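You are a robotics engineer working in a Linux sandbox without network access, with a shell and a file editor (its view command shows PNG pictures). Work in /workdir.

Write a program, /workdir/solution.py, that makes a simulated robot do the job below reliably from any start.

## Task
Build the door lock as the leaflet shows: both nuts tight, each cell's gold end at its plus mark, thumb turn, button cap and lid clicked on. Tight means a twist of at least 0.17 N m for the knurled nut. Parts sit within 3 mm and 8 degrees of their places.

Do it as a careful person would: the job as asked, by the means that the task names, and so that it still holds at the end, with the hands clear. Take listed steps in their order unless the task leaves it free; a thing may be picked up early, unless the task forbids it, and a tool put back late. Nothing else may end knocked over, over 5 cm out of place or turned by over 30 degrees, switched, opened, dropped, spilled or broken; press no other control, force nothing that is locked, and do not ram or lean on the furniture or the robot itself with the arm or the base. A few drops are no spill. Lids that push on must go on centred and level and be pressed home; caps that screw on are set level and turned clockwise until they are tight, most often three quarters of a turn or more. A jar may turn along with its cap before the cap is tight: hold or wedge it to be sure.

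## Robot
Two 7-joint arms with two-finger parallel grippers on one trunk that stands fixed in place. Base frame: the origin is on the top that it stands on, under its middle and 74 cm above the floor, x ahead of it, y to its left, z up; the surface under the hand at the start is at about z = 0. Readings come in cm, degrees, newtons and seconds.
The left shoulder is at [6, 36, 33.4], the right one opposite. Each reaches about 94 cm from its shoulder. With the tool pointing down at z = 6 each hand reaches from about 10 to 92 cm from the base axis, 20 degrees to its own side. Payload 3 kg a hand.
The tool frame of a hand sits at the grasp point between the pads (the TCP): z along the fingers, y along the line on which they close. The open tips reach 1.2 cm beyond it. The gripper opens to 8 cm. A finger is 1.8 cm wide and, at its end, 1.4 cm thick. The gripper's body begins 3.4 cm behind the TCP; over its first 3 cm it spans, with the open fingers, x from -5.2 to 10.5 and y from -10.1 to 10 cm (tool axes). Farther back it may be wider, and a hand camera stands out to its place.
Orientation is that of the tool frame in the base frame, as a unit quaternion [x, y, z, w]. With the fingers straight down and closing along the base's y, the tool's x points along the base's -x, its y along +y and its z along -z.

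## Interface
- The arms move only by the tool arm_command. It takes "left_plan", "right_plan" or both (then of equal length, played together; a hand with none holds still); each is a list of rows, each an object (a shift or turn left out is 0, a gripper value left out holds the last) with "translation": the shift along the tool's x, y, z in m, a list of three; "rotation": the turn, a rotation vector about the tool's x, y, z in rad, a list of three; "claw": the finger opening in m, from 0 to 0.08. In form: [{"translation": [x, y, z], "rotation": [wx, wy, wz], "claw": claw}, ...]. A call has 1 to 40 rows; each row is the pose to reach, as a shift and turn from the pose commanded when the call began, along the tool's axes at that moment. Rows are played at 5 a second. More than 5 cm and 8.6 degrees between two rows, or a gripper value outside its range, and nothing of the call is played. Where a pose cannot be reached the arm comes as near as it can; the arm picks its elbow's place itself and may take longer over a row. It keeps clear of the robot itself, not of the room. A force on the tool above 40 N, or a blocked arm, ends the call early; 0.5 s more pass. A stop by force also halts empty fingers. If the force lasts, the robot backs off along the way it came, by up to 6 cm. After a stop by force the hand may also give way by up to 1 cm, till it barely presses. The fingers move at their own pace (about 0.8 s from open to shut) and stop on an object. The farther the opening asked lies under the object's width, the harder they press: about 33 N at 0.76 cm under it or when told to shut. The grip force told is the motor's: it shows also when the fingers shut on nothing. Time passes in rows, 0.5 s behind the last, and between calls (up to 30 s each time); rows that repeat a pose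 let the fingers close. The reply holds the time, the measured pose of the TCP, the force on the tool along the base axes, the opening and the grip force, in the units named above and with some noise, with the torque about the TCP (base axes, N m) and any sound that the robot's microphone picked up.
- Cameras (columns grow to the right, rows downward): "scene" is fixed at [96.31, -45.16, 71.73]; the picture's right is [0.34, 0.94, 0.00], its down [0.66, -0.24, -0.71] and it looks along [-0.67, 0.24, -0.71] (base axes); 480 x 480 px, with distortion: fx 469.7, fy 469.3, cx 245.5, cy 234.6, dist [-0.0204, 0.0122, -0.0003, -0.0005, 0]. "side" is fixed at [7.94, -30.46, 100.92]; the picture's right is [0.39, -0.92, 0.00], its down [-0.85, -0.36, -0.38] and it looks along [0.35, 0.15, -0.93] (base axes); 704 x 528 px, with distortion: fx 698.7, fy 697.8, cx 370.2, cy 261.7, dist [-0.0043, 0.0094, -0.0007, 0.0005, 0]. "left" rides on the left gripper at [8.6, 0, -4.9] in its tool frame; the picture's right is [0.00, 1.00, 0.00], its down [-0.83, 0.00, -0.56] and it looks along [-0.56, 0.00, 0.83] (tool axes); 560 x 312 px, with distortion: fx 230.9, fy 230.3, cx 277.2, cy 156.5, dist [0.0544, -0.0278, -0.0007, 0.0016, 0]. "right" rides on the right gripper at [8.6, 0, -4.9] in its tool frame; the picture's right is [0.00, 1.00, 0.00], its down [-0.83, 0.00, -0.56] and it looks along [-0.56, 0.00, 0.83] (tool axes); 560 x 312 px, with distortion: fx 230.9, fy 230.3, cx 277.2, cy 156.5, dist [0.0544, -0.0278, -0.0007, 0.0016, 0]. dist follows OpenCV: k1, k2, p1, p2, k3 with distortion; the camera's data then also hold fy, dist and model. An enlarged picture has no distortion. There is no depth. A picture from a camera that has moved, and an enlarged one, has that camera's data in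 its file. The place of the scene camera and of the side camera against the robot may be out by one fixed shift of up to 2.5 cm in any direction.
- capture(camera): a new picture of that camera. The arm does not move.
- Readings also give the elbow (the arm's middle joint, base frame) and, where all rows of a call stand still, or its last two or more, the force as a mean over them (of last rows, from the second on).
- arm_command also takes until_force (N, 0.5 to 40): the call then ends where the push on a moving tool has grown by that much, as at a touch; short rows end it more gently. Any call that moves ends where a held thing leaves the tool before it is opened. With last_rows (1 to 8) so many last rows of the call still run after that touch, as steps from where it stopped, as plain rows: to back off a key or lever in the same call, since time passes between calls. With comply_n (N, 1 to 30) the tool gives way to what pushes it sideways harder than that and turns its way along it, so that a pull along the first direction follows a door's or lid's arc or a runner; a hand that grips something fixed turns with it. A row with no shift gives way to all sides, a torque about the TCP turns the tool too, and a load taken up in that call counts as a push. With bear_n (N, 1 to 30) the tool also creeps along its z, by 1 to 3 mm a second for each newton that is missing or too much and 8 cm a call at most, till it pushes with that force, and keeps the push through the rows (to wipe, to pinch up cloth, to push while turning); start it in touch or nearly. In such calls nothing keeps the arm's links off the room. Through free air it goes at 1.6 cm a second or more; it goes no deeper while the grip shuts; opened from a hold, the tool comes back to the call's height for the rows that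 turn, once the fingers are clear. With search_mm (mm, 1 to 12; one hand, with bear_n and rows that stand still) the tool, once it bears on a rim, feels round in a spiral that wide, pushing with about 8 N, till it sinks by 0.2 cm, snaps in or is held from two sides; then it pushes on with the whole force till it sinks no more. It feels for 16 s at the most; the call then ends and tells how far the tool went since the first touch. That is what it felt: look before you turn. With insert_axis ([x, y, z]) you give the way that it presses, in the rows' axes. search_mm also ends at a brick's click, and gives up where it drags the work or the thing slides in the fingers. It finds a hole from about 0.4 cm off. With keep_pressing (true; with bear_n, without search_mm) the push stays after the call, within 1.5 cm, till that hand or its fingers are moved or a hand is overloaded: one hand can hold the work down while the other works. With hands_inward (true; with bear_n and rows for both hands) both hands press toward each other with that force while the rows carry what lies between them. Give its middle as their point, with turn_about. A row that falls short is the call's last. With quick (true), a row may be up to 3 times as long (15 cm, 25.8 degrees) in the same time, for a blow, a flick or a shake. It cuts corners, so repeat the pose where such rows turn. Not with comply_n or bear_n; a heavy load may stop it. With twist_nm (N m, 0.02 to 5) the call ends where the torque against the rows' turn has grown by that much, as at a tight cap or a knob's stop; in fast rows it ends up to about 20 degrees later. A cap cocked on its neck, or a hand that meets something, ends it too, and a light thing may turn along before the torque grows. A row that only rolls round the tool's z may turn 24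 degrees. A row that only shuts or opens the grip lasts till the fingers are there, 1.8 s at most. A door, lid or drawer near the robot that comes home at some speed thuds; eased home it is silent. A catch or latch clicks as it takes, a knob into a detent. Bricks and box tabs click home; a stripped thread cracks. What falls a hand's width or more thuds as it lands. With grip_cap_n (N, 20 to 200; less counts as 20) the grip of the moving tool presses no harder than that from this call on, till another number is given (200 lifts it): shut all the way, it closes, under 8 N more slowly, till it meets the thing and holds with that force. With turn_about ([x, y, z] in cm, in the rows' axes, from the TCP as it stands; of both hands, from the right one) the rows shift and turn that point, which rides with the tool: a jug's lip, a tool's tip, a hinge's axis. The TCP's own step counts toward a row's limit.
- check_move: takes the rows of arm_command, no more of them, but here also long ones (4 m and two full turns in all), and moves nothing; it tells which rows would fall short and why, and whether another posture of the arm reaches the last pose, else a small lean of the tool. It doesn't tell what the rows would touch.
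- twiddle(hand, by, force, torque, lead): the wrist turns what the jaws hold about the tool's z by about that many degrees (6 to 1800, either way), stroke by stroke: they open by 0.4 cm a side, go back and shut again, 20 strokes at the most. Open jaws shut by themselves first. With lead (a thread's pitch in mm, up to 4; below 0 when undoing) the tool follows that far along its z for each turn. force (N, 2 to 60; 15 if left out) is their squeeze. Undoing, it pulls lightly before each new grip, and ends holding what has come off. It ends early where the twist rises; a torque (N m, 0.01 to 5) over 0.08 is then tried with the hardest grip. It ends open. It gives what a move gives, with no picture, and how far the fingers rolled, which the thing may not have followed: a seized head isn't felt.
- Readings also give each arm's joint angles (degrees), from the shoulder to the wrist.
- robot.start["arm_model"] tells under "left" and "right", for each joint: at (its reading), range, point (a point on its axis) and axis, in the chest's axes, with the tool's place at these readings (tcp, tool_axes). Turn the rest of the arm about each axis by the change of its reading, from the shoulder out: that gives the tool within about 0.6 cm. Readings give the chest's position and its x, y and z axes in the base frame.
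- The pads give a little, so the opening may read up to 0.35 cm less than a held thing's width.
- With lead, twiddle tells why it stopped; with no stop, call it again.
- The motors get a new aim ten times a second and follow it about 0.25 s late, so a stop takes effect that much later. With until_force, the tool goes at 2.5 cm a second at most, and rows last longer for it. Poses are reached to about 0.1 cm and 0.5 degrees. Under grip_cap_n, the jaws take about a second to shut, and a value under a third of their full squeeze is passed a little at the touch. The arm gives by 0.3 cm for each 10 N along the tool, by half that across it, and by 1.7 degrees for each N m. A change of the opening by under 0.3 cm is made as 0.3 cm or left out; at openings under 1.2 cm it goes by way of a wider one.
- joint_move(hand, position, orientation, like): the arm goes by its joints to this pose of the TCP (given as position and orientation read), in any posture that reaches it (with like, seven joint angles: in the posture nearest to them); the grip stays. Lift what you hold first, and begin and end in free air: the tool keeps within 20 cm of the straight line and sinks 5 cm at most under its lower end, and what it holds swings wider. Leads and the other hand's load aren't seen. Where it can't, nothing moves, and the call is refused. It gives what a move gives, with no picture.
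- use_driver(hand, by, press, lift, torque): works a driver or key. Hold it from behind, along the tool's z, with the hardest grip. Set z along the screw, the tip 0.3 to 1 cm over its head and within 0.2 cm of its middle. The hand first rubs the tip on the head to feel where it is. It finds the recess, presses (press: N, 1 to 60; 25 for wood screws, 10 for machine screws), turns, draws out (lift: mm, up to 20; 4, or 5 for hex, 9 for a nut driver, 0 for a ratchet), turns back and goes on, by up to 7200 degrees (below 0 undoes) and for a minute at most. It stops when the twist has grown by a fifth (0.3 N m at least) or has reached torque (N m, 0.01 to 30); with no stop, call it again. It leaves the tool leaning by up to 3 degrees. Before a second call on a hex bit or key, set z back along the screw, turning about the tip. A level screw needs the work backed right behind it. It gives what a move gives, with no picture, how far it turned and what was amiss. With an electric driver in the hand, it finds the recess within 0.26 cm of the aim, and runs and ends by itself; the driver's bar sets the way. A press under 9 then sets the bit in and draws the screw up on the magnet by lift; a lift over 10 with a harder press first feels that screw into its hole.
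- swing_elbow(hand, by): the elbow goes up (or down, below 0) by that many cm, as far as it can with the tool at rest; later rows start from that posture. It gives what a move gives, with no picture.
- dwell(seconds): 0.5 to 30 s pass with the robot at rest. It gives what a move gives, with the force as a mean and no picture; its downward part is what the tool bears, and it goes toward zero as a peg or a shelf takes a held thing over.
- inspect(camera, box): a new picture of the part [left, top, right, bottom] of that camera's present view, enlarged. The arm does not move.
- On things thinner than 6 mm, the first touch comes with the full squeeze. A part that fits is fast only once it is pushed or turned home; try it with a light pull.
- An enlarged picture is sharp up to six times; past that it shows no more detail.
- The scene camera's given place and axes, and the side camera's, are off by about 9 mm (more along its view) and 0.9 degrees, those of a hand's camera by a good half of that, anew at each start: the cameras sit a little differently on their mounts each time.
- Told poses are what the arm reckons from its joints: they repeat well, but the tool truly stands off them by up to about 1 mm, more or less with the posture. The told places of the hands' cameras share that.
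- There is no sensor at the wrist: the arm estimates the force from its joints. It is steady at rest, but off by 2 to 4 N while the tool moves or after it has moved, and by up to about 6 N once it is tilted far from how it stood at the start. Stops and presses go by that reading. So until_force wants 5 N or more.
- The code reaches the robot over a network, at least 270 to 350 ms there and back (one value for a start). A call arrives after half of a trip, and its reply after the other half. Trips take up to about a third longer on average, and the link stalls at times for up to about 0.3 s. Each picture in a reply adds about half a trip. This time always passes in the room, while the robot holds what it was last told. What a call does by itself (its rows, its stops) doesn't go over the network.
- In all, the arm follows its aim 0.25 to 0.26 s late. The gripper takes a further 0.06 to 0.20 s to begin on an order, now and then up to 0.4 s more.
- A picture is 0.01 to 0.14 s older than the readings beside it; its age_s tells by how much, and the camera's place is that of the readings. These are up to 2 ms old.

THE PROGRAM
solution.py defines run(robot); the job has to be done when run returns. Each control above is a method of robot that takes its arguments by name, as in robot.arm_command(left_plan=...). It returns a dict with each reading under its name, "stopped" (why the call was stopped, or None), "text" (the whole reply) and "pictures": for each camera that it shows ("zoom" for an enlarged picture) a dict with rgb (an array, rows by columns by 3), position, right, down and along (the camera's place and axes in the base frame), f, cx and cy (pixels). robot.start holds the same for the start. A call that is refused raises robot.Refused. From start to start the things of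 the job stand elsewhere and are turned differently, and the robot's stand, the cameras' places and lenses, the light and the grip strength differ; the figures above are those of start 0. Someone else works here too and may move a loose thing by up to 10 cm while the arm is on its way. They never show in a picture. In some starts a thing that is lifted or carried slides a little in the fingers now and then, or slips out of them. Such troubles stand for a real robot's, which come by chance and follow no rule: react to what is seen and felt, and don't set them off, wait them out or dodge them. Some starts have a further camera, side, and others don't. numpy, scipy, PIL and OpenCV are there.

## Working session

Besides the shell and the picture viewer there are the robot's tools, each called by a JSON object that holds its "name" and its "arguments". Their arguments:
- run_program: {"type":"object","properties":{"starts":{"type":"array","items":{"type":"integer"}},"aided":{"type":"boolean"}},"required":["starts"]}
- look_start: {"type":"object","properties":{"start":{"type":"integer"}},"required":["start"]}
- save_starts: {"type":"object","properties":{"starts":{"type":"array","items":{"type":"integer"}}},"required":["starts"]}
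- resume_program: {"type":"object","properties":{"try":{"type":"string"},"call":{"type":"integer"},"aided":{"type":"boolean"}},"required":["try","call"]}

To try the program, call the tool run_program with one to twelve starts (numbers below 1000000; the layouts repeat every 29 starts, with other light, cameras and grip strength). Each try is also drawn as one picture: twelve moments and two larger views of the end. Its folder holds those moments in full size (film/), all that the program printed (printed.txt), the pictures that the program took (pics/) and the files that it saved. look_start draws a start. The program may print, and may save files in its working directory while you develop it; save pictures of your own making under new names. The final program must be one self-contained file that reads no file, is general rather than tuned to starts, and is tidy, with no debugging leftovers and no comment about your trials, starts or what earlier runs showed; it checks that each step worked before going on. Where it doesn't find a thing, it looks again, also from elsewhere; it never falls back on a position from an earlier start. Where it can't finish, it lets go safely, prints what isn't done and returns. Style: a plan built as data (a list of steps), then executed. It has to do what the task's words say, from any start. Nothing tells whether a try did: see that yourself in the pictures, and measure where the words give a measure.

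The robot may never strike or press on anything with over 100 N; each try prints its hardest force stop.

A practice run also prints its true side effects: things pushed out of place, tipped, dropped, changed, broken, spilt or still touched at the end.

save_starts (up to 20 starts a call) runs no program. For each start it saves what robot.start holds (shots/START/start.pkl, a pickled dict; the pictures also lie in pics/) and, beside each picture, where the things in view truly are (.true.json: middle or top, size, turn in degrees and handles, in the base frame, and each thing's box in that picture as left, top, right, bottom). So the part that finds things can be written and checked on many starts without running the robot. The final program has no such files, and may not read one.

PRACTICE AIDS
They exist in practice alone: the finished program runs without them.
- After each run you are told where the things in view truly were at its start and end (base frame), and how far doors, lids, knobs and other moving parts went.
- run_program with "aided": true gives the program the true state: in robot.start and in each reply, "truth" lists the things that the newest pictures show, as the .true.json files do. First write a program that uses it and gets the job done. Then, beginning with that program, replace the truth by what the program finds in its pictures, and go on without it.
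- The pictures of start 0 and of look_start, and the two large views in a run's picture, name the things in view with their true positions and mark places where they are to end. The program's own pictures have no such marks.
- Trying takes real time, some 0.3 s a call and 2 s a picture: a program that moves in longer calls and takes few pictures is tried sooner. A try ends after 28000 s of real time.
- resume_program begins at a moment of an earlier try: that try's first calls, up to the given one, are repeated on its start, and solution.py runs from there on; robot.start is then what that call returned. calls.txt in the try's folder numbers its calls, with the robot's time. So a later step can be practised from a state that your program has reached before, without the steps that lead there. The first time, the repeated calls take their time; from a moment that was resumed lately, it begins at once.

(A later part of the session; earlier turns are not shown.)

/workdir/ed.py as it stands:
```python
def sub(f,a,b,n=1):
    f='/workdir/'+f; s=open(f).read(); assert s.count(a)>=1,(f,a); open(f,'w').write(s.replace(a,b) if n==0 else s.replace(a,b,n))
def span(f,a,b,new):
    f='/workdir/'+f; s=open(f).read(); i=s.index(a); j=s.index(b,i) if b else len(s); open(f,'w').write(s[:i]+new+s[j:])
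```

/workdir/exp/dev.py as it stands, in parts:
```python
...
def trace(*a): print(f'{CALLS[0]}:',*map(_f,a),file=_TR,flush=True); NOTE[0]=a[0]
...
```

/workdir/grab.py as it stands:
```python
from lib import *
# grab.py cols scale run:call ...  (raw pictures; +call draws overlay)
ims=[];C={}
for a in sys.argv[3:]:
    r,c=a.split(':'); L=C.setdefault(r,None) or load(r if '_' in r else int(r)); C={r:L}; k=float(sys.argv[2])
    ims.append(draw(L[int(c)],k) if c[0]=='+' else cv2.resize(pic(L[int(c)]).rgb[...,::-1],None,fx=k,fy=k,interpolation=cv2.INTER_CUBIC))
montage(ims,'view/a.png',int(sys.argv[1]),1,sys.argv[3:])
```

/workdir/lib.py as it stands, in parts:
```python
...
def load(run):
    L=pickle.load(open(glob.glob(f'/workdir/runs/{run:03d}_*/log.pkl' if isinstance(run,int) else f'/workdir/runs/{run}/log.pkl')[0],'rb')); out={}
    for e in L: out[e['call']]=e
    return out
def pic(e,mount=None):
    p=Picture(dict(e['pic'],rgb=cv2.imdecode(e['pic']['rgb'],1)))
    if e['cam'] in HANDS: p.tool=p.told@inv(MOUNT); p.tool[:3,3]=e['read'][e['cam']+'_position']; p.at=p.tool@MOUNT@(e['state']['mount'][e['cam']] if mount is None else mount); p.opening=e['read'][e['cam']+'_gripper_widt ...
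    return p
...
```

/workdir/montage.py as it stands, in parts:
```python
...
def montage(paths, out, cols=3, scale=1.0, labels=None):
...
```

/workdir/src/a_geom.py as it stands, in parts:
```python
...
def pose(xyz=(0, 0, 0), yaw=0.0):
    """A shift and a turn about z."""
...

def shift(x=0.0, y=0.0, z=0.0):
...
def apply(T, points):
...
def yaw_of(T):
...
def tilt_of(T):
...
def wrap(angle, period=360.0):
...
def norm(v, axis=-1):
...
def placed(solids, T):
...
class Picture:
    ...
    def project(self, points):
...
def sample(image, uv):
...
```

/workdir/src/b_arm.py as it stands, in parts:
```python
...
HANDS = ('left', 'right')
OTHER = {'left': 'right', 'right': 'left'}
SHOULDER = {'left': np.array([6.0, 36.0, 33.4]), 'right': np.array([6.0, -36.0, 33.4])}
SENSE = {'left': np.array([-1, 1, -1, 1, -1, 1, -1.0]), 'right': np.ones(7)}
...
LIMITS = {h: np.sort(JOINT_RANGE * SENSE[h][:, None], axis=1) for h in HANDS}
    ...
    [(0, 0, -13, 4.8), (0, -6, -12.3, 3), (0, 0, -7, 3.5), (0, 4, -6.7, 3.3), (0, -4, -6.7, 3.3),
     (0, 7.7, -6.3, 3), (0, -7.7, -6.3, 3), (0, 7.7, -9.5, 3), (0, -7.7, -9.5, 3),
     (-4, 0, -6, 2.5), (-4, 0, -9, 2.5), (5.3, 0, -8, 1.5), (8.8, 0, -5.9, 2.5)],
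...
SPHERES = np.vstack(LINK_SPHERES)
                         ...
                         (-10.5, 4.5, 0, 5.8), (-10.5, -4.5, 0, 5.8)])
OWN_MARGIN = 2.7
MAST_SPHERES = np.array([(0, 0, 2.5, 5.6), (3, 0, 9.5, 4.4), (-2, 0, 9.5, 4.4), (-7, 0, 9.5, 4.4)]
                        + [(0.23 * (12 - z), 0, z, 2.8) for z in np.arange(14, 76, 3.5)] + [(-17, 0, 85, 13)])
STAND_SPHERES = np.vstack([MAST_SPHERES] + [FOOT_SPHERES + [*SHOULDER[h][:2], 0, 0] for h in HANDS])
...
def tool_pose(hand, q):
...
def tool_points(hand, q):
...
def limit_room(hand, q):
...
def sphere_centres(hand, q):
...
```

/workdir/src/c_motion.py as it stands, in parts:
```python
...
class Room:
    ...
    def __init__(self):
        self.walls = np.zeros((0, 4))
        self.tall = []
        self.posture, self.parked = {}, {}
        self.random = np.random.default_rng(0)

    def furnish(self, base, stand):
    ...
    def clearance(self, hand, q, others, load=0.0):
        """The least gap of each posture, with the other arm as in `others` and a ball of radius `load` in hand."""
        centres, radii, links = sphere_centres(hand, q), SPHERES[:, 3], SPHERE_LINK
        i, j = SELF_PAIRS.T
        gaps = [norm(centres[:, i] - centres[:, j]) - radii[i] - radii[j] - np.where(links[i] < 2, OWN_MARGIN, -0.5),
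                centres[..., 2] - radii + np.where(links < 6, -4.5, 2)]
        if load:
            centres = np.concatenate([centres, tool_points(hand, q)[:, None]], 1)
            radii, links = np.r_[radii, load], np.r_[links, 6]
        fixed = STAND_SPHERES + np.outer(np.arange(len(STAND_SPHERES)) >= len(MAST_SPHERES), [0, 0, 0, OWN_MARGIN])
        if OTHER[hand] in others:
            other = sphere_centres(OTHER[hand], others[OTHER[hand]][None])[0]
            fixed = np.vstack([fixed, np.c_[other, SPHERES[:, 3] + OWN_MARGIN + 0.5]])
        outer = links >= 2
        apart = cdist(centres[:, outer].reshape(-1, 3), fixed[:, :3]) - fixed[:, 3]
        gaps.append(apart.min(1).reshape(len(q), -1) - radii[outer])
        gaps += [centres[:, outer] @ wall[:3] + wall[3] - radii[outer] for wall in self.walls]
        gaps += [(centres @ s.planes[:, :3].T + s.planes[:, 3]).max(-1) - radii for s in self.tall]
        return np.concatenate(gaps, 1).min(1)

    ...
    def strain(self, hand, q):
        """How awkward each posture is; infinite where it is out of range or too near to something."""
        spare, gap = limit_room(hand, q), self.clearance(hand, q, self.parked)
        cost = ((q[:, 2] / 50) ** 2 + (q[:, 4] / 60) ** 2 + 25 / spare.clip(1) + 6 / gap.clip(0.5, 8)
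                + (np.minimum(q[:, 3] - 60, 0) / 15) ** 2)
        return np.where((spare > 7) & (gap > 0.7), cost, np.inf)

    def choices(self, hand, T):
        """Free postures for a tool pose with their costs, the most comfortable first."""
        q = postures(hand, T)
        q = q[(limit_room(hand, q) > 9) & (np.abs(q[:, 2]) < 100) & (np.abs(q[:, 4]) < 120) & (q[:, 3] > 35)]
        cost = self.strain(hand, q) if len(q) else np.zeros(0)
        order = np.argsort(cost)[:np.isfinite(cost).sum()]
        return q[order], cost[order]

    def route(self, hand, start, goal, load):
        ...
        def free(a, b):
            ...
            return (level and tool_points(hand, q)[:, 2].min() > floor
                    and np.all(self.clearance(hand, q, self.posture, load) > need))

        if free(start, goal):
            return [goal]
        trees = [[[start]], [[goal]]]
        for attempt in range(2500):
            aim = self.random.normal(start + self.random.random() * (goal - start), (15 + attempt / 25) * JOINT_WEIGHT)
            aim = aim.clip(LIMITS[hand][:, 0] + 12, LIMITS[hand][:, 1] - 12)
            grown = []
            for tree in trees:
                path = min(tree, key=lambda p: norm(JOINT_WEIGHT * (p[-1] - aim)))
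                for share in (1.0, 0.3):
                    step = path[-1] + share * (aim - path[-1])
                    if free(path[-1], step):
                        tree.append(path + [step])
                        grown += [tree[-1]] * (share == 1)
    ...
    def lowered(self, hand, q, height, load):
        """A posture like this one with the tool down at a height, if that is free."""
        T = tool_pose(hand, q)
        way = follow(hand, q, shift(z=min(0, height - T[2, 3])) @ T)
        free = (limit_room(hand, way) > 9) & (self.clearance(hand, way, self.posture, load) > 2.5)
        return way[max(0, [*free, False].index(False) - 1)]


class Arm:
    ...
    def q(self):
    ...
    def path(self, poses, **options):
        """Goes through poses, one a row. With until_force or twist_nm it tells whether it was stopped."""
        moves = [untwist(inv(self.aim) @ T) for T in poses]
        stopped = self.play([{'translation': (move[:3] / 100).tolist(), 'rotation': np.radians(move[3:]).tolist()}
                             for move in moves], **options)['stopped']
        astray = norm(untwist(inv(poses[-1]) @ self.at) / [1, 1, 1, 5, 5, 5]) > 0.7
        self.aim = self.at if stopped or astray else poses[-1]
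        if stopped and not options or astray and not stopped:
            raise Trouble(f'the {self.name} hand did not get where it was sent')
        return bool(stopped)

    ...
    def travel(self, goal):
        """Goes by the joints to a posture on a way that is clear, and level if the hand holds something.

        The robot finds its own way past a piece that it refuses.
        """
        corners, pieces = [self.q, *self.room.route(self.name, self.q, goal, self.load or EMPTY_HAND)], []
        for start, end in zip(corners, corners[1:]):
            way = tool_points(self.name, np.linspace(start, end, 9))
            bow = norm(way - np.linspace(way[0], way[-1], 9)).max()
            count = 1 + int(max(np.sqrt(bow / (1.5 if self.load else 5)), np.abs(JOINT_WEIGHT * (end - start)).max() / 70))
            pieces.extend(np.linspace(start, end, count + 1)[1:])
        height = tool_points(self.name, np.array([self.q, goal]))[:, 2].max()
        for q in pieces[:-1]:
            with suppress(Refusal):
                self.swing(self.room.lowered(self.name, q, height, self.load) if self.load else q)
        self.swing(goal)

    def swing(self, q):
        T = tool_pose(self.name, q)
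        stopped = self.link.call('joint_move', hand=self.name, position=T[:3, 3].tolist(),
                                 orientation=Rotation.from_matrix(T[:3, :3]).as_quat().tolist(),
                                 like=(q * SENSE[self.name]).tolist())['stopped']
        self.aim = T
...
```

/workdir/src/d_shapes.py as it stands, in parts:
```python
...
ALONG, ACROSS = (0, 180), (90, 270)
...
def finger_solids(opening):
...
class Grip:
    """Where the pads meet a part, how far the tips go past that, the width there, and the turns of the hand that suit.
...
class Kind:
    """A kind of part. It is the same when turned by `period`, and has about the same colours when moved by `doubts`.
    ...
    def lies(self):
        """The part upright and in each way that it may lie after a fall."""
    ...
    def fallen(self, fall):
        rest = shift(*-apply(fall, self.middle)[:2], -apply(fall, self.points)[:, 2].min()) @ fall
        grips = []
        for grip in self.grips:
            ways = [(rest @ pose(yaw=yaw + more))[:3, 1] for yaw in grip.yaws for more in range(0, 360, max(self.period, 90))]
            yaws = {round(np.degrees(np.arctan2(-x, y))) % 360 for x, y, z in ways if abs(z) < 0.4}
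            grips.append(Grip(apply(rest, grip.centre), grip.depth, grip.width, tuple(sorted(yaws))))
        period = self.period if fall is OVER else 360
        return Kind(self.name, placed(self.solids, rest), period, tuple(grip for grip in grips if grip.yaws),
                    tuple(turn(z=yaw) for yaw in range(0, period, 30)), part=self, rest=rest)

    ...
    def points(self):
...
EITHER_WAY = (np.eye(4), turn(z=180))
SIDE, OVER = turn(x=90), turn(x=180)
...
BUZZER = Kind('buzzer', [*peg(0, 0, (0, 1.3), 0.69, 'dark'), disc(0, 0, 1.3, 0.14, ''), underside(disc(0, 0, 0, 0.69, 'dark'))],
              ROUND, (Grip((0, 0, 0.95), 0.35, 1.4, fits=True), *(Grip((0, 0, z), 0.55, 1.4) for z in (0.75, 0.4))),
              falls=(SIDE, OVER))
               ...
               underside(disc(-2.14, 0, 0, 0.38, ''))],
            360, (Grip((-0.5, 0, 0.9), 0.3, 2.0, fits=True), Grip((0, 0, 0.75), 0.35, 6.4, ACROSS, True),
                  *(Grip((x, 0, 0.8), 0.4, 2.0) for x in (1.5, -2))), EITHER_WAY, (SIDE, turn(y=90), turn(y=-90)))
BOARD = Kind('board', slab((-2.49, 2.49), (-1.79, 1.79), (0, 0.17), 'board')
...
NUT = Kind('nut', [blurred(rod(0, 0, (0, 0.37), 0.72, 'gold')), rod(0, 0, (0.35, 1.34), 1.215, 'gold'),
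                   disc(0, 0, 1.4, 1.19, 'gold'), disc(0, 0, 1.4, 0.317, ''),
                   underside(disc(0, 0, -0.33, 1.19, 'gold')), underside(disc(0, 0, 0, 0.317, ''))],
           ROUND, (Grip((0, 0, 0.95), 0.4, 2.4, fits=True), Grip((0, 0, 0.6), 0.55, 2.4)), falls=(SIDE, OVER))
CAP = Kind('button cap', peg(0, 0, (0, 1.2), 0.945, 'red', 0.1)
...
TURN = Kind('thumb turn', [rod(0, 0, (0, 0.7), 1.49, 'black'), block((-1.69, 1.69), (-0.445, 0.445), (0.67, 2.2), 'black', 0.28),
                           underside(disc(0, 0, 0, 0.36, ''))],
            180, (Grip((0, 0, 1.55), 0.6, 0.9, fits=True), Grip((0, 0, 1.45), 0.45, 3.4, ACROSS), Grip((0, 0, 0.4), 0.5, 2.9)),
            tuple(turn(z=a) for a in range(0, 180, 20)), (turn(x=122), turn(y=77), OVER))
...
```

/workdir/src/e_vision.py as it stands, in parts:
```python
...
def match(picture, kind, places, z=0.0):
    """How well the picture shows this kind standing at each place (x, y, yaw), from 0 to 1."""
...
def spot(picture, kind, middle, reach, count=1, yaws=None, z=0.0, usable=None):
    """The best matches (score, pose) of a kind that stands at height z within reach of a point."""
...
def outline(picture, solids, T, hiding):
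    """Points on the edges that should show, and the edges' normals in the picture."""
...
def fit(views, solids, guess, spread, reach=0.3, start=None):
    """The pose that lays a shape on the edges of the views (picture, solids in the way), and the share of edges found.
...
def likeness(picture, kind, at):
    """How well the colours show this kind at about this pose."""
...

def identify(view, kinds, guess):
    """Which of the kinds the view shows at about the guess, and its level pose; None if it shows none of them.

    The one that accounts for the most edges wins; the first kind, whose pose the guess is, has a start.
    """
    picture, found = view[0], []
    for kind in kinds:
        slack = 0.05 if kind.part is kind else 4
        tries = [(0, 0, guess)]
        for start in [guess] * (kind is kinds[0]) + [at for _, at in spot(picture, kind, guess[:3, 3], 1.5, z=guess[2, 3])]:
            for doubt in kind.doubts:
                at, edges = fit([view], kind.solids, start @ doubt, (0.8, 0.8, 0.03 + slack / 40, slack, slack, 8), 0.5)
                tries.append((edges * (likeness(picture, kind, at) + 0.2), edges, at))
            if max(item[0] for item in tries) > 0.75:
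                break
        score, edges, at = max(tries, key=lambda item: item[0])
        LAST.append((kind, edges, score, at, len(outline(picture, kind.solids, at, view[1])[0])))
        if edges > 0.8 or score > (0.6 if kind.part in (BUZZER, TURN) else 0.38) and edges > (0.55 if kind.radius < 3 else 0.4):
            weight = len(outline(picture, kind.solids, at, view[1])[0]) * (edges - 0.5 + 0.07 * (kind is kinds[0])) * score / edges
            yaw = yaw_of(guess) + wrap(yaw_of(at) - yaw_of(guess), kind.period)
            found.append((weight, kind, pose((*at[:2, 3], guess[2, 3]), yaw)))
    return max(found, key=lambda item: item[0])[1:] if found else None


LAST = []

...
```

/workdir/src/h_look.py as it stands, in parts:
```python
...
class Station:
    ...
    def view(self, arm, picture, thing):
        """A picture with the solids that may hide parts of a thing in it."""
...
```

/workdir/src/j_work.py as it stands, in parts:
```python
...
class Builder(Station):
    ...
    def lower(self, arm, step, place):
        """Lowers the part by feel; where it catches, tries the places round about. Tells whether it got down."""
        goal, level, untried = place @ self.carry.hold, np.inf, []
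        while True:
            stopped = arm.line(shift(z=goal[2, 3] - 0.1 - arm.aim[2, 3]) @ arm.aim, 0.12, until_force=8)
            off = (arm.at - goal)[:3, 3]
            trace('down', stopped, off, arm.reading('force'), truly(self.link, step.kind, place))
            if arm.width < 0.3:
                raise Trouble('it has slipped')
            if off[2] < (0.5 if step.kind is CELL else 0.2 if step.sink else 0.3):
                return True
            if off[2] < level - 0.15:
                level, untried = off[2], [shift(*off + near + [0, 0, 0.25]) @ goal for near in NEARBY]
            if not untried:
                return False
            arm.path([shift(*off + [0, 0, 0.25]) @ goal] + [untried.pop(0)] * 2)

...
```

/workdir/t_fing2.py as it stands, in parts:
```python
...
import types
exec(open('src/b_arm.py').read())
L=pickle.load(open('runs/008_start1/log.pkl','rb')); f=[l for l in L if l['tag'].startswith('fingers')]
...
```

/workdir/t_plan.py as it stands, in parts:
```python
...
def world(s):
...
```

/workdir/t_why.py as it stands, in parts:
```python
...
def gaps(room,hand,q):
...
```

```bash
cd /workdir && python grab.py 3 0.75 025_start1:783 025_start1:793 025_start1:803 025_start1:814 025_start1:821 025_start1:767 && awk -F: '$1>=828 && $1<=900' runs/025_start1/trace.txt | grep -v "   hit" | cut -c1-170 | head -30; cat t_id.py
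```

```text
836: examine nut [27.68 -2.33 0.00] 132.07 90 ['90:0.78/0.87', '0:0.58/0.67', '180:0.66/0.68'] TRUE [0.57 0.49 0.92] -2 tilt 90
836:    !! trouble: it does not lie as it did
836: == nut righting right 17.03 2.40 15.00 1579.80
841:    !! trouble: joint_move was refused: it found no way there; nothing moved
840: REFUSED joint_move joint_move was refused: it found no way there; nothing moved [25.17 -4.24 14.16] [-50.08 45.54 95.35 161.58 -87.57 45.36 79.00]
840: == nut righting left 29.02 2.40 24.00 1594.80
850: examine nut [28.04 -1.85 0.00] -50.21 90 ['90:0.87/0.78', '0:0.56/0.64', '180:0.54/0.61'] TRUE [0.43 0.31 0.92] 0 tilt 90
852: examine nut [27.92 -2.05 0.00] -47.57 90 ['90:0.69/0.75', '0:0.37/0.32', '180:0.53/0.39'] FALSE [-0.74 -0.80 0.92] 1 tilt 90
852:    !! trouble: it does not lie as it did
852: == nut righting left 17.06 2.40 24.00 1622.40
859: examine nut [27.76 -2.24 0.00] 132.90 90 ['90:0.81/0.89', '0:0.58/0.68', '180:0.65/0.66'] TRUE [0.59 0.46 0.92] -1 tilt 90
859:    !! trouble: it does not lie as it did
859: == nut righting left 9.69 2.40 30.00 1636.30
863: examine nut [28.07 -1.88 0.00] -49.48 90 ['90:0.71/0.81', '0:0.45/0.42', '180:0.45/0.43'] FALSE [0.83 0.42 0.92] -1 tilt 90
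865: examine nut [28.32 -1.93 0.00] -49.14 90 ['90:0.89/1.02', '0:0.41/0.42', '180:0.37/0.41'] FALSE [0.71 0.49 0.92] -0 tilt 90
866: near [0.00 -0.05 0.01 0.01 0.00 0.35] 0.80 FALSE [0.67 0.46 0.93] 0 tilt 90
868: grip [-0.03 0.03 -0.01 0.28 0.17 -0.09] 1.94 2.40 [41.20]
872: in hand [-0.01 0.01 0.25 -0.00 0.01 0.07] 0.88 [0.60 0.08 -0.23 -1.40 -2.20 3.40] 0.53 1.94
874: set down [-0.06 -0.03 -0.07] [0.50 -0.10 -0.20]
877: station left [-33.00 18.00 0.70] 1681.70
879: examine nut [50.03 9.19 0.00] 0.00 0 ['0:0.83/0.99', '90:0.37/0.32', '180:0.85/1.01'] TRUE [0.07 -0.02 0.00] -7 tilt 0
879: == nut direct left 5.30 2.40 0.00 1681.70
883: examine nut [49.97 9.18 0.00] 0.98 0 ['0:0.97/1.16', '90:0.44/0.52', '180:0.81/0.97'] TRUE [-0.02 -0.05 0.00] -6 tilt 0
885: examine nut [49.88 9.15 0.00] 1.82 0 ['0:0.96/1.16', '90:0.52/0.62', '180:0.82/0.97'] TRUE [-0.07 -0.06 0.00] -6 tilt 0
886: near [-0.02 -0.00 -0.01 0.00 0.00 0.16] 0.99 TRUE [-0.08 -0.06 -0.01] -6 tilt 0
888: grip [0.01 0.02 0.02 0.12 -0.11 -0.07] 1.94 2.40 [41.00]
893: in hand [0.04 0.00 -0.03 -0.00 0.02 0.01] 1.00 [0.05 0.00 -0.03 -0.08 0.63 -0.23] 0.86 1.94
894: host [-0.02 0.04 -0.02 0.00 0.00 0.03] 0.84
895: over seat [0.03 -0.03 0.00 -0.06 -0.20 0.11] [0.30 -1.00 -1.40]
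896: down True [0.03 -0.09 0.36] [-0.30 -0.20 -0.40] TRUE [-0.15 0.11 -0.32] -7 tilt 0
from lib import *
S=pickle.load(open('set_close.pkl','rb')); part=int(sys.argv[1]); sel=sys.argv[2]; names=sys.argv[3:]
S=[d for d in S if {'fall':d['t'] and d['t']['tilt']>20,'up':d['t'] and d['t']['tilt']<=20,'none':not d['t']}[sel] and (not names or d['kind'] in names)]
if sel=='none': S=S[::3]
n=ok=0; t0=time.time()
for d in S[part::2]:
    p=pic(d['e']); k=KINDS[d['kind']]; b=Bench(); b.things=[t for t in state(d['e']) if not(t.kind is k and norm(t.xy-d['guess'][:2,3])<2.5) and t.kind is not LEAFLET]
    view=(p,b.solids(d['guess'][:2,3],k.radius+10)+placed(finger_solids(p.opening),p.tool))
    g=d['guess'].copy(); g[2,3]=.5*(g[2,3]>.3); LAST[:]=[]
    r=identify(view,k.lies,g); t=d['t']
    if t is None: good=r is None
    elif r is None: good=False
    else:
        T=r[1]@r[0].rest; mid=apply(T,(k.points.min(0)+k.points.max(0))/2); tl=tilt_of(T)
        good=norm(mid[:2]-t['centre'][:2])<.5 and (abs(tl-t['tilt'])<15 or k is BOLT and abs(180-tl-t['tilt'])<15) and (t['tilt']>20 or abs(wrap(yaw_of(T)-t['yaw'],k.period))<8)
    n+=1; ok+=good
    if not good or sel=='fall' and names: print('ok ' if good else 'BAD',d['run'][1:],d['e']['call'],k.name,'true',t and t['tilt'],'got',r and round(tilt_of(r[0].rest)),' '.join(f'{tilt_of(v.rest):.0f}:{e:.2f}/{s:.2f}/{c}' for v,e,s,a,c in LAST),flush=True)
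print(ok,n,round(time.time()-t0))
```

View /workdir/view/a.png

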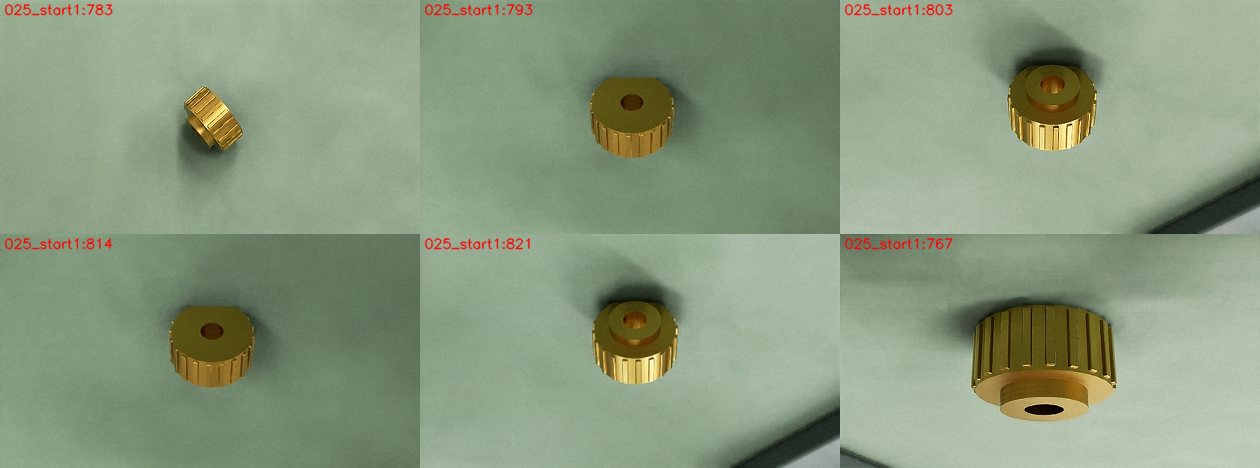

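```bash
cd /workdir && cat > t_x.py <<'E'
from t_why import *
import re
seen=set()
for f in sorted(glob.glob('runs/02[0-5]_*/trace.txt')):
    s=int(f.split('start')[1].split('/')[0]); T=open(f).read().splitlines(); room=None
    for k,l in enumerate(T):
        m=re.match(r'(\d+): REFUSED joint_move (.*?) \[(.*?)\] \[(.*?)\]',l)
        if m and m[4] not in seen:
            seen.add(m[4]); room=room or world(s%29)[1]; p=np.array(m[3].split(),float); q=np.array(m[4].split(),float)
            h=min(HANDS,key=lambda h:norm(tool_pose(h,q*SENSE[h])[:3,3]-p)); q=q*SENSE[h]; G=gaps(room,h,q[None])
            print(f[5:15],m[1],m[2][-32:-15],h[0],p.round().astype(int).tolist(),q.round().astype(int).tolist(),' '.join(f'{k}{v[0]:.0f}' for k,v in G.items() if v[0]<8), 'FINAL' if '!!' in T[k-1] and k+1<len(T) and 'REFUSED' not in T[k+1] else '')
E
python t_x.py; awk -F: '$1>=800 && $1<=825' runs/025_start2/trace.txt | cut -c1-170 | head -20;  grep -n "no free way" runs/025*/trace.txt | cut -c1-100
```

```text
020_start0 312 ound no way there r [-5, -12, 59] [106, -87, 1, 162, 25, 46, 48]  FINAL
020_start0 475 ound no way there r [15, -11, 59] [77, -87, -11, 162, 14, 44, -99]  FINAL
021_start4 99 ound no way there r [-7, -13, 68] [105, -71, 1, 137, 20, 66, 14] mast6 FINAL
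021_start4 216 ound no way there r [8, -14, 60] [102, -80, 0, 145, -22, 79, -77]  FINAL
021_start7 98 ound no way there r [39, -48, 13] [-135, 87, 85, 165, -101, 73, 31]  FINAL
021_start7 427 ound no way there r [33, -40, 14] [-125, 86, 92, 163, -72, 88, 83]  FINAL
021_start8 209 ound no way there l [56, 16, 14] [-40, 21, 6, 143, -47, -22, -27]  FINAL
025_start1 840 ound no way there r [25, -4, 14] [-50, 46, 95, 162, -88, 45, 79]  FINAL
025_start1 117 ound no way there r [-1, -12, 62] [121, -80, -8, 148, -9, 62, 70] mast7 FINAL
025_start1 117 ound no way there r [18, 4, 50] [77, -36, -7, 134, 11, 65, 63]  FINAL
025_start1 243 ound no way there r [61, -32, 13] [-108, -46, 129, 125, -62, 50, -11]  FINAL
025_start1 245 ound no way there r [27, -13, 13] [-64, 63, 93, 164, -79, 65, -37]  FINAL
025_start2 810 ound no way there r [32, -55, 13] [-147, 64, 93, 164, -80, 66, -149]  FINAL
025_start2 810 ound no way there r [32, -55, 13] [-148, 59, 94, 164, -77, 61, -105]  FINAL
025_start2 810 ound no way there r [32, -55, 13] [-148, 50, 95, 164, -73, 54, -17]  FINAL
025_start2 810 ound no way there r [32, -55, 13] [-148, 50, 95, 164, -73, 54, -77]  FINAL
025_start2 810 ound no way there r [32, -55, 13] [-148, 50, 95, 164, -73, 54, -197]  FINAL
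025_start2 810 ound no way there r [32, -55, 13] [-148, 50, 95, 164, -73, 54, 43]  FINAL
800: station right [18.00 12.00 0.70] 1511.50
802: examine button cap [37.38 -38.68 0.00] -0.72 0 ['0:0.64/0.72'] TRUE [-0.21 0.02 0.00] 7 tilt 0
802:   hit nut 90.00 0.47
803: examine nut [44.62 -19.88 0.00] -165.99 None ['90:0.41/0.30', '0:0.28/0.19', '180:0.31/0.16'] FALSE [12.52 4.82 -5.30] -6 tilt 90
803:    !! trouble: no hand can look there
803:    !! trouble: no free way for the right arm
805: station right [-24.00 -27.00 0.70] 1533.50
806:    !! trouble: no hand can look there
806:    !! trouble: no hand can look there
806: == nut relay right 13.22 2.40 0.00 1533.50
811:    !! trouble: joint_move was refused: it found no way there; nothing moved
810: REFUSED joint_move joint_move was refused: it found no way there; nothing moved [31.83 -54.72 12.57] [-147.06 64.41 92.63 163.51 -79.80 66.27 -149.00]
810: == nut relay right 12.94 2.40 0.00 1546.60
811:    !! trouble: joint_move was refused: it found no way there; nothing moved
810: REFUSED joint_move joint_move was refused: it found no way there; nothing moved [31.83 -54.72 12.57] [-147.50 58.72 93.52 163.76 -77.09 61.06 -105.00]
810: == nut relay right 13.01 2.40 0.00 1546.60
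811:    !! trouble: joint_move was refused: it found no way there; nothing moved
810: REFUSED joint_move joint_move was refused: it found no way there; nothing moved [31.83 -54.72 12.57] [-148.46 50.47 95.19 164.25 -72.65 53.59 -17.00]
810: == nut relay right 13.01 2.40 0.00 1546.60
811:    !! trouble: joint_move was refused: it found no way there; nothing moved
runs/025_start2/trace.txt:411:803:    !! trouble: no free way for the right arm
runs/025_start2/trace.txt:604:1193:    !! trouble: no free way for the right arm
runs/025_start2/trace.txt:688:1310:    !! trouble: no free way for the right arm
```

```bash
cd /workdir && python - <<'E'
from ed import *
# foot model
sub('src/b_arm.py',"""     (0, 7.7, -6.3, 3), (0, -7.7, -6.3, 3), (0, 7.7, -9.5, 3), (0, -7.7, -9.5, 3),""","""     (0, 7.2, -6.3, 3.1), (0, -7.2, -6.3, 3.1), (0, 7.2, -9.5, 3.1), (0, -7.2, -9.5, 3.1),""")
sub('src/b_arm.py',"OWN_MARGIN = 2.7\n","""# The robot keeps a margin between its arms, and stays out of a cylinder (radius, height) round each foot.
OWN_MARGIN = 2.2
FOOT_ZONE = (10.5, 14.3)
""")
span('src/c_motion.py',"        if load:\n            centres = np.concatenate","        outer = links >= 2\n","""        for shoulder in SHOULDER.values():
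            outer = centres[:, links >= 2]
            beyond = np.stack([norm((outer - shoulder)[..., :2]), outer[..., 2]], -1) - FOOT_ZONE
            gaps.append(norm(beyond.clip(0)) + beyond.max(-1).clip(None, 0) - radii[links >= 2])
        if load:
            centres = np.concatenate([centres, tool_points(hand, q)[:, None]], 1)
            radii, links = np.r_[radii, load], np.r_[links, 6]
        fixed = STAND_SPHERES
        if OTHER[hand] in others:
            other = sphere_centres(OTHER[hand], others[OTHER[hand]][None])[0]
            fixed = np.vstack([fixed, np.c_[other, SPHERES[:, 3] + OWN_MARGIN]])
""")
sub('src/c_motion.py',"        self.posture, self.parked = {}, {}\n","        self.posture, self.parked = {}, {}\n        self.refused = {hand: [] for hand in HANDS}\n")
sub('src/c_motion.py',"""                + (np.minimum(q[:, 3] - 60, 0) / 15) ** 2)
""","""                + (np.minimum(q[:, 3] - 60, 0) / 15) ** 2
                + sum(8 * np.exp(-(norm((q - refused)[:, :6]) / 40) ** 2) for refused in self.refused[hand]))
""")
sub('src/c_motion.py','''"""How awkward each posture is; infinite where it is out of range or too near to something."""''','''"""How awkward each posture is, or how like one that the robot refused; infinite where it is not free."""''')
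sub('src/c_motion.py',"(limit_room(hand, q) > 9) & (np.abs(q[:, 2]) < 100)","(limit_room(hand, q) > 13) & (np.abs(q[:, 2]) < 100)")
sub('src/c_motion.py',"free = (limit_room(hand, way) > 9) &","free = (limit_room(hand, way) > 13) &")
sub('src/c_motion.py',"aim.clip(LIMITS[hand][:, 0] + 12, LIMITS[hand][:, 1] - 12)","aim.clip(LIMITS[hand][:, 0] + 14, LIMITS[hand][:, 1] - 14)")
sub('src/c_motion.py',"""        if stopped and not options or astray and not stopped:
""","""        if astray and not stopped:
            self.room.refused[self.name].append(self.q)
        if stopped and not options or astray and not stopped:
""")
sub('src/c_motion.py',"""        self.swing(goal)

""","""        try:
            self.swing(goal)
        except Refusal:
            self.room.refused[self.name].append(goal)
            raise

""")
# grips
sub('src/d_shapes.py',"Grip((0, 0, 0.95), 0.35, 1.4, fits=True), *(Grip((0, 0, z), 0.55, 1.4)","Grip((0, 0, 1.02), 0.32, 1.4, fits=True), *(Grip((0, 0, z), 0.55, 1.4)")
sub('src/d_shapes.py',"""Grip((0, 0, 0.75), 0.35, 6.4, ACROSS, True),
                  *(Grip((x, 0, 0.8), 0.4, 2.0) for x in (1.5, -2))), EITHER_WAY""","""Grip((0, 0, 0.95), 0.3, 6.4, ACROSS, True),
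                  Grip((-2, 0, 1.0), 0.3, 2.0, fits=True), Grip((1.5, 0, 0.8), 0.4, 2.0)), EITHER_WAY""")
sub('src/d_shapes.py',"Grip((0, 0, 0.6), 0.55, 2.4)), falls=(SIDE, OVER))","Grip((0, 0, 0.6), 0.55, 2.4)), falls=(shift(z=-0.2) @ SIDE, OVER))")
sub('src/d_shapes.py',"""        rest = shift(*-apply(fall, self.middle)[:2], -apply(fall, self.points)[:, 2].min()) @ fall
""","""        rest = shift(*-apply(fall, self.middle)[:2], -(self.points @ fall[2, :3]).min()) @ fall
        solids = placed(self.solids, rest)
        for solid in solids:
            solid.sharp |= fall is not OVER
""")
sub('src/d_shapes.py',"return Kind(self.name, placed(self.solids, rest), period,","return Kind(self.name, solids, period,")
# nut entry
sub('src/j_work.py',"0.2 if step.sink else 0.3):","0.13 if step.sink else 0.3):")
sub('src/j_work.py',"if off[2] < level - 0.15:","if off[2] < level - 0.1:")
span('src/e_vision.py',"    The one that accounts for the most edges wins","LAST = []","""    The kind and pose that account for the most edges win; the first kind, at the guess, has a start.
    \"\"\"
    picture, found = view[0], []
    for kind in kinds:
        slack = 0.05 if kind.part is kind else 4
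        best = 0
        for start in [guess] * (kind is kinds[0]) + [at for _, at in spot(picture, kind, guess[:3, 3], 1.5, z=guess[2, 3])]:
            for k, doubt in enumerate(kind.doubts):
                at, edges = fit([view], kind.solids, start @ doubt, (0.8, 0.8, 0.03 + slack / 40, slack, slack, 8), 0.5)
                colours, count = likeness(picture, kind, at) + 0.2, len(outline(picture, kind.solids, at, view[1])[0])
                best = max(best, edges * colours)
                LAST.append((kind, edges, edges * colours, at, count))
                if edges > 0.8 or (edges * colours > (0.6 if kind.part in (BUZZER, TURN) else 0.38)
                                   and edges > (0.55 if kind.radius < 3 else 0.4)):
                    expected = kind is kinds[0] and abs(wrap(yaw_of(at) - yaw_of(guess), kind.period)) < 30
                    yaw = yaw_of(guess) + wrap(yaw_of(at) - yaw_of(guess), kind.period)
                    found.append((count * (edges - 0.5 + 0.07 * expected) * colours, kind, pose((*at[:2, 3], guess[2, 3]), yaw)))
            if best > 0.75:
                break
    return max(found, key=lambda item: item[0])[1:] if found else None


""")
E
sed -i 's/for k, doubt in enumerate(kind.doubts):/for doubt in kind.doubts:/' src/e_vision.py
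cat > t_x.py <<'E'
from lib import *
L=load('025_start1')
for c in (756,765,767,783,793,803,814,821,827,836,850,852,859,863,865,879,883):
    p=pic(L[c]); view=(p,placed(finger_solids(p.opening),p.tool)); t=min([t for t in L[c]['read']['truth'] if 'nut' in t['name']],key=lambda t:norm(p.project(np.array(t['centre']))-p.centre+0))
    out=[]
    for first,yaw in ((1,-45),(1,135),(0,0)):
        LAST[:]=[]; r=identify(view,sorted(NUT.lies,key=lambda k:k is not NUT.lies[first]),pose((*t['centre'][:2],0),yaw))
        T=r[1]@r[0].rest; out.append(f"{tilt_of(T):.0f} {yaw_of(r[1]):.0f} {(apply(T,[0,0,.7])-t['centre']).round(2)}")
    print(c,t['tilt'],t['yaw'],' | '.join(out))
E
python t_x.py
```

```text
756 180 16.0 180 -44 [ 0.04 -0.08  0.  ] | 180 136 [ 0.03 -0.07  0.  ] | 180 1 [ 0.04 -0.08  0.  ]
765 180 16.0 180 -41 [ 0.16 -0.02  0.  ] | 180 139 [ 0.15 -0.02  0.  ] | 180 4 [ 0.16 -0.02  0.  ]
767 180 16.0 180 -52 [ 0.2  -0.03  0.  ] | 180 128 [ 0.19 -0.02  0.  ] | 180 -7 [ 0.2  -0.03  0.  ]
783 90 -48.0 90 -49 [-0.17 -0.2   0.02] | 90 -49 [-0.17 -0.2   0.02] | 90 -49 [-0.17 -0.19  0.02]
793 90 -48.0 90 -49 [ 0.03 -0.1   0.02] | 90 131 [-0.23 -0.31  0.02] | 90 131 [-0.23 -0.32  0.02]
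803 90 -48.0 90 -48 [0.12 0.06 0.02] | 90 -48 [0.12 0.06 0.02] | 90 -47 [0.16 0.06 0.02]
814 90 -48.0 90 -48 [ 0.02 -0.13  0.02] | 90 132 [-0.25 -0.35  0.02] | 90 -48 [-0.   -0.14  0.02]
821 90 -48.0 90 -49 [0.11 0.   0.02] | 90 -49 [0.11 0.   0.02] | 90 -47 [0.16 0.   0.02]
827 90 -48.0 90 -48 [ 0.01 -0.12  0.02] | 90 131 [-0.22 -0.32  0.02] | 90 -48 [ 0.01 -0.12  0.02]
836 90 -48.0 90 -50 [0.09 0.1  0.02] | 90 -50 [0.09 0.1  0.02] | 90 -48 [0.13 0.05 0.02]
850 90 -48.0 90 -48 [-0.03 -0.11  0.02] | 90 132 [-0.27 -0.34  0.02] | 90 -49 [-0.04 -0.12  0.02]
852 90 -48.0 90 -47 [ 0.09 -0.02  0.02] | 90 -47 [ 0.09 -0.02  0.02] | 90 -47 [ 0.09 -0.02  0.02]
859 90 -48.0 90 -48 [0.15 0.01 0.02] | 90 -48 [0.15 0.01 0.02] | 90 -50 [0.09 0.03 0.02]
863 90 -48.0 90 -48 [ 0.19 -0.03  0.02] | 90 -52 [ 0.18 -0.13  0.02] | 90 -52 [ 0.18 -0.14  0.02]
865 90 -48.0 90 -48 [-0.11 -0.27  0.02] | 90 132 [-0.09 -0.24  0.02] | 90 132 [-0.09 -0.23  0.02]
879 0 -22.0 0 -45 [ 0.07 -0.02  0.  ] | 0 135 [ 0.07 -0.02  0.  ] | 0 0 [ 0.07 -0.02  0.  ]
883 0 -22.0 0 -44 [-0.02 -0.05  0.  ] | 0 136 [-0.02 -0.05  0.  ] | 0 2 [-0.02 -0.05  0.  ]
```

```bash
cd /workdir && (for sel in fall up none; do python t_id.py 0 $sel | cut -c1-60 > o1.txt & python t_id.py 1 $sel | cut -c1-60 > o2.txt; wait; echo == $sel; cat o1.txt o2.txt | grep -v BAD; cat o1.txt o2.txt | grep BAD | awk '{print $4,$5,$6,$7,$8,$9}' | sed 's/ [0-9]*:.*//' | sort | uniq -c | sort -rn | head -14; done)
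```

```text
== fall
129 146 71
127 145 74
      9 nut true 90 got 90
      8 buzzer true 180 got 0
      3 nut true 90 got None
      3 cell true 177 got 0
      3 cell true 143 got 0
      2 cell true 95 got 0
      2 cell true 52 got 0
      2 cell true 157 got 0
      2 cell true 144 got 0
      1 motor true 180 got 90
== up
229 247 202
234 246 214
      9 button cap true 0 got 180
      5 cell true 7 got None
      5 cell true 18 got 0
      2 cell true 7 got 0
      2 buzzer true 0 got 180
      2 bolt true 0 got 90
      1 nut true 0 got 180
      1 lid true 0 got 160
      1 buzzer true 0 got 90
      1 bolt true 0 got 0
      1 board true 0 got 0
== none
96 99 60
89 99 64
      9 nut true None got 90
      2 thumb turn true None got 0
      1 large gear true None got 128
      1 buzzer true None got 90
```

```bash
cd /workdir && sed -i "s/' '.join(f'{tilt_of(v.rest):.0f}:{e:.2f}\/{s:.2f}\/{c}' for v,e,s,a,c in LAST)/r and t and (mid-t['centre']).round(1),' '.join(f'{tilt_of(v.rest):.0f}:{e:.2f}\/{s:.2f}\/{c}' for v,e,s,a,c in [max((x for x in LAST if x[0] is v),key=lambda x:x[4]*(x[1]-.5)*x[2]\/max(x[1],.01),default=(v,0,0,0,0)) for v in k.lies])/" t_id.py && (python t_id.py 0 up "button cap" buzzer nut | grep BAD > o1.txt & python t_id.py 1 up "button cap" buzzer nut | grep BAD > o2.txt; wait; cat o1.txt o2.txt;  python t_id.py 0 fall nut buzzer | grep BAD > o1.txt & python t_id.py 1 fall nut buzzer| grep BAD > o2.txt; wait; cat o1.txt o2.txt; python t_id.py 0 none nut | grep BAD > o1.txt & python t_id.py 1 none nut | grep BAD > o2.txt; wait; cat o1.txt o2.txt) | cut -c5-130
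```

```text
15_start0 495 button cap true 0 got 180 [-0.1 -0.1  0. ] 0:0.78/0.94/129 84:0.55/0.66/122 180:0.81/0.98/166
20_start0 57 button cap true 0 got 180 [0.1 0.  0. ] 0:0.73/0.88/90 84:0.47/0.56/79 180:0.74/0.88/117
20_start0 1003 button cap true 0 got 180 [ 0. -0.  0.] 0:0.76/0.91/129 84:0.54/0.61/115 180:0.81/0.98/166
20_start4 51 button cap true 0 got 180 [-0. -0.  0.] 0:0.80/0.96/104 84:0.60/0.72/99 180:0.83/0.99/133
20_start4 108 buzzer true 0 got 180 [-0.1  0.1 -0. ] 0:0.41/0.34/85 90:0.43/0.31/46 180:0.85/0.64/55
20_start4 869 button cap true 0 got 180 [0.1 0.  0. ] 0:0.83/0.99/139 84:0.56/0.67/123 180:0.82/0.98/178
20_start6 728 button cap true 0 got 180 [-0.1 -0.   0. ] 0:0.79/0.94/127 84:0.57/0.68/120 180:0.81/0.97/163
15_start0 469 button cap true 0 got 180 [ 0.1 -0.1  0. ] 0:0.80/0.96/129 84:0.56/0.60/115 180:0.82/0.98/166
15_start2 27 button cap true 0 got 180 [-0.1 -0.   0. ] 0:0.77/0.64/104 84:0.58/0.47/90 180:0.79/0.68/136
15_start5 262 buzzer true 0 got 180 [-0.  0. -0.] 0:0.86/1.03/114 90:0.51/0.59/97 180:0.99/1.17/104
20_start4 109 buzzer true 0 got 90 [-0.2  0.1 -0. ] 0:0.39/0.32/85 90:0.74/0.66/70 180:0.85/0.63/55
20_start6 43 nut true 0 got 180 [ 0.1 -0.1  0. ] 0:0.84/1.01/113 90:0.25/0.09/48 180:0.94/1.12/112
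21_start8 422 button cap true 0 got 180 [-0.   0.1  0. ] 0:0.83/1.00/139 84:0.74/0.86/141 180:0.83/0.99/175
15_start1 645 nut true 90 got None None 0:0.46/0.30/119 90:0.55/0.44/64 180:0.45/0.36/117
15_start1 770 nut true 90 got 90 [-0.2  0.6  0. ] 0:0.40/0.25/106 90:0.59/0.46/76 180:0.37/0.27/106
15_start1 870 nut true 90 got 90 [-0.4  0.7  0. ] 0:0.39/0.23/107 90:0.72/0.56/61 180:0.37/0.24/107
15_start1 965 nut true 90 got 90 [-0.1  0.6  0. ] 0:0.41/0.25/106 90:0.59/0.47/51 180:0.45/0.33/108
15_start1 1091 nut true 90 got 90 [-0.3  0.6  0. ] 0:0.40/0.25/106 90:0.63/0.45/59 180:0.51/0.36/108
21_start7 163 buzzer true 180 got 0 [-0.1  0.1 -0. ] 0:0.91/1.09/128 90:0.63/0.75/113 180:0.97/1.17/118
21_start7 169 buzzer true 180 got 0 [ 0.1  0.1 -0. ] 0:0.90/1.08/125 90:0.64/0.77/118 180:0.99/1.19/116
21_start7 389 buzzer true 180 got 0 [ 0.1  0.1 -0. ] 0:0.89/1.07/167 90:0.73/0.87/154 180:0.95/1.15/154
21_start8 409 buzzer true 180 got 0 [-0.1 -0.1 -0. ] 0:0.89/1.07/128 90:0.50/0.59/107 180:0.97/1.17/117
15_start1 769 nut true 90 got None None 0:0.40/0.24/106 90:0.55/0.37/105 180:0.36/0.27/104
15_start1 771 nut true 90 got 90 [-0.1  0.6  0. ] 0:0.42/0.29/106 90:0.57/0.45/75 180:0.30/0.19/107
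15_start1 871 nut true 90 got 90 [-0.4  1.   0. ] 0:0.42/0.28/107 90:0.62/0.50/61 180:0.33/0.25/105
15_start1 964 nut true 90 got 90 [-0.2  1.1  0. ] 0:0.41/0.27/106 90:0.59/0.46/51 180:0.33/0.21/106
15_start1 966 nut true 90 got 90 [-0.2  0.6  0. ] 0:0.39/0.24/106 90:0.67/0.55/51 180:0.30/0.19/104
15_start1 1090 nut true 90 got None None 0:0.41/0.28/106 90:0.53/0.44/51 180:0.38/0.29/104
15_start1 1483 nut true 90 got 90 [-0.3  0.6  0. ] 0:0.37/0.18/118 90:0.54/0.44/111 180:0.40/0.32/118
21_start7 166 buzzer true 180 got 0 [ 0.1 -0.1 -0. ] 0:0.82/0.98/105 90:0.61/0.72/92 180:0.89/1.06/97
21_start7 391 buzzer true 180 got 0 [ 0.1  0.1 -0. ] 0:0.89/1.07/167 90:0.75/0.90/154 180:0.97/1.16/154
21_start8 407 buzzer true 180 got 0 [ 0.   0.1 -0. ] 0:0.91/1.10/104 90:0.70/0.83/92 180:0.99/1.19/96
21_start8 412 buzzer true 180 got 0 [ 0.1 -0.1 -0. ] 0:0.89/1.07/104 90:0.66/0.80/92 180:0.97/1.16/96
15_start2 22 nut true None got 90 None 0:0.26/0.17/156 90:0.63/0.44/84 180:0.26/0.15/155
15_start2 52 nut true None got 90 None 0:0.21/0.13/163 90:0.75/0.52/88 180:0.25/0.14/161
20_start6 20 nut true None got 90 None 0:0.25/0.17/208 90:0.65/0.43/114 180:0.22/0.15/207
21_start7 18 nut true None got 90 None 0:0.27/0.19/211 90:0.71/0.49/118 180:0.25/0.16/209
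21_start8 33 nut true None got 90 None 0:0.29/0.19/157 90:0.75/0.48/84 180:0.27/0.13/155
20_start4 18 nut true None got 90 None 0:0.24/0.15/219 90:0.67/0.49/119 180:0.25/0.15/216
21_start6 17 nut true None got 90 None 0:0.26/0.18/208 90:0.65/0.43/114 180:0.26/0.15/206
21_start8 61 nut true None got 90 None 0:0.27/0.20/179 90:0.66/0.43/94 180:0.31/0.16/176
```

```bash
cd /workdir && cat > t_x.py <<'E'
from lib import *
S=pickle.load(open('set_close.pkl','rb')); ims=[];names=[]
want=[('015_start0',495),('020_start4',869),('020_start6',728),('020_start4',108),('015_start5',262),('021_start7',389),('021_start8',409),('015_start1',870),('015_start1',964),('015_start2',52),('021_start7',18),('020_start6',43)]
caps=[d for d in S if d['kind']=='button cap' and d['t'] and d['t']['tilt']>120]; print(len(caps))
for d in [next(d for d in S if (d['run'],d['e']['call'])==w) for w in want]+caps[:3]:
    p=pic(d['e']); u,v=p.project(d['guess'][:3,3]+[0,0,.7]).astype(int); u=np.clip(u,100,460); v=np.clip(v,100,212)
    ims.append(p.rgb[v-100:v+100,u-100:u+100,::-1].copy()); names.append(f"{d['run'][1:3]}_{d['run'][9:]}:{d['e']['call']}")
montage(ims,'view/a.png',6,1,names)
E
python t_x.py
```

```text
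3
```

View /workdir/view/a.png

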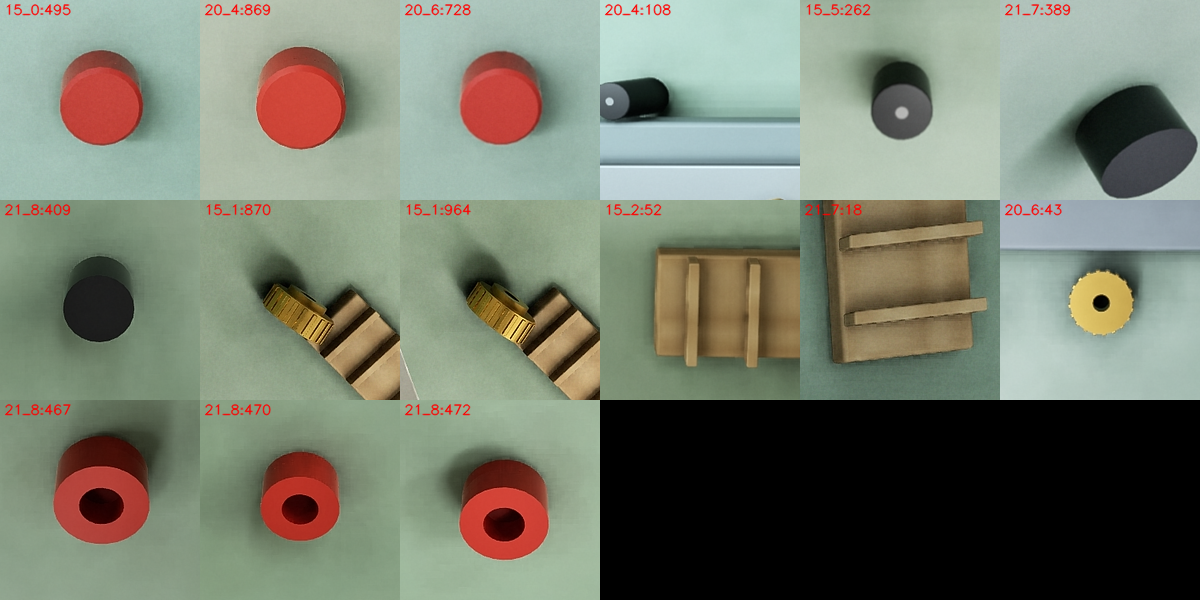

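```bash
cd /workdir && python - <<'E'
from ed import *
sub('src/e_vision.py',"def identify(view, kinds, guess):","""def marks_shown(picture, kind, at):
    \"\"\"How many of the holes and dots that a kind turns to the camera stand out there, less those that do not.\"\"\"
    count = 0
    for mark in placed([s for s in kind.solids if s.facing is not None and not s.colour], at):
        middle = mark.points.mean(0)
        toward = picture.at[:3, 3] - middle
        if toward @ mark.facing > 0.4 * norm(toward):
            inner, outer = (np.median(sample(picture.light, picture.project(middle + scale * (mark.points - middle))[None]).sum(-1))
                            for scale in (0.5, 1.6))
            count += 1 if abs(np.log((inner + 0.003) / (outer + 0.003))) > 0.35 else -1
    return count


def identify(view, kinds, guess):""")
sub('src/e_vision.py',"""                    found.append((count * (edges - 0.5 + 0.07 * expected) * colours, kind, pose((*at[:2, 3], guess[2, 3]), yaw)))
""","""                    weight = count * (edges - 0.5 + 0.07 * expected) * colours * 1.5 ** np.sign(marks_shown(picture, kind, at))
                    found.append((weight, kind, pose((*at[:2, 3], guess[2, 3]), yaw)))
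""")
E
(for sel in fall up; do python t_id.py 0 $sel | cut -c5-130 > o1.txt & python t_id.py 1 $sel | cut -c5-130 > o2.txt; wait; echo == $sel;  cat o1.txt o2.txt | grep -v "cell true\|15_start1.*nut true 90" ; done)
```

```text
== fall
21_start7 293 motor true 180 got 90 [-0.1  0.1 -0. ] 0:0.28/0.16/148 90:0.75/0.70/118 90:0.74/0.73/133 180:0.75/0.68/118 90:0.
146 67
145 70
== up
20_start4 108 buzzer true 0 got 180 [-0.1  0.1 -0. ] 0:0.41/0.34/85 90:0.43/0.31/46 180:0.85/0.64/55
20_start6 43 nut true 0 got 180 [ 0.1 -0.1  0. ] 0:0.84/1.01/113 90:0.25/0.09/48 180:0.94/1.12/112
21_start7 331 board true 0 got 0 [ 0.1 -0.1  0. ] 0:0.66/0.45/519 180:0.60/0.48/265 145:0.42/0.30/244 123:0.18/0.06/202
247 170
15_start2 94 bolt true 0 got 90 [0.  0.1 0.3] 0:0.51/0.56/249 90:0.77/0.81/139 90:0.48/0.28/93 90:0.48/0.29/90
15_start5 14 lid true 0 got 160 [-0.4  0.1  0.1] 0:0.62/0.55/184 90:0.61/0.24/137 90:0.00/0.00/0 160:0.77/0.68/138 180:0.58/0.
20_start4 109 buzzer true 0 got 90 [-0.2  0.1 -0. ] 0:0.39/0.32/85 90:0.74/0.66/70 180:0.85/0.63/55
246 174
```

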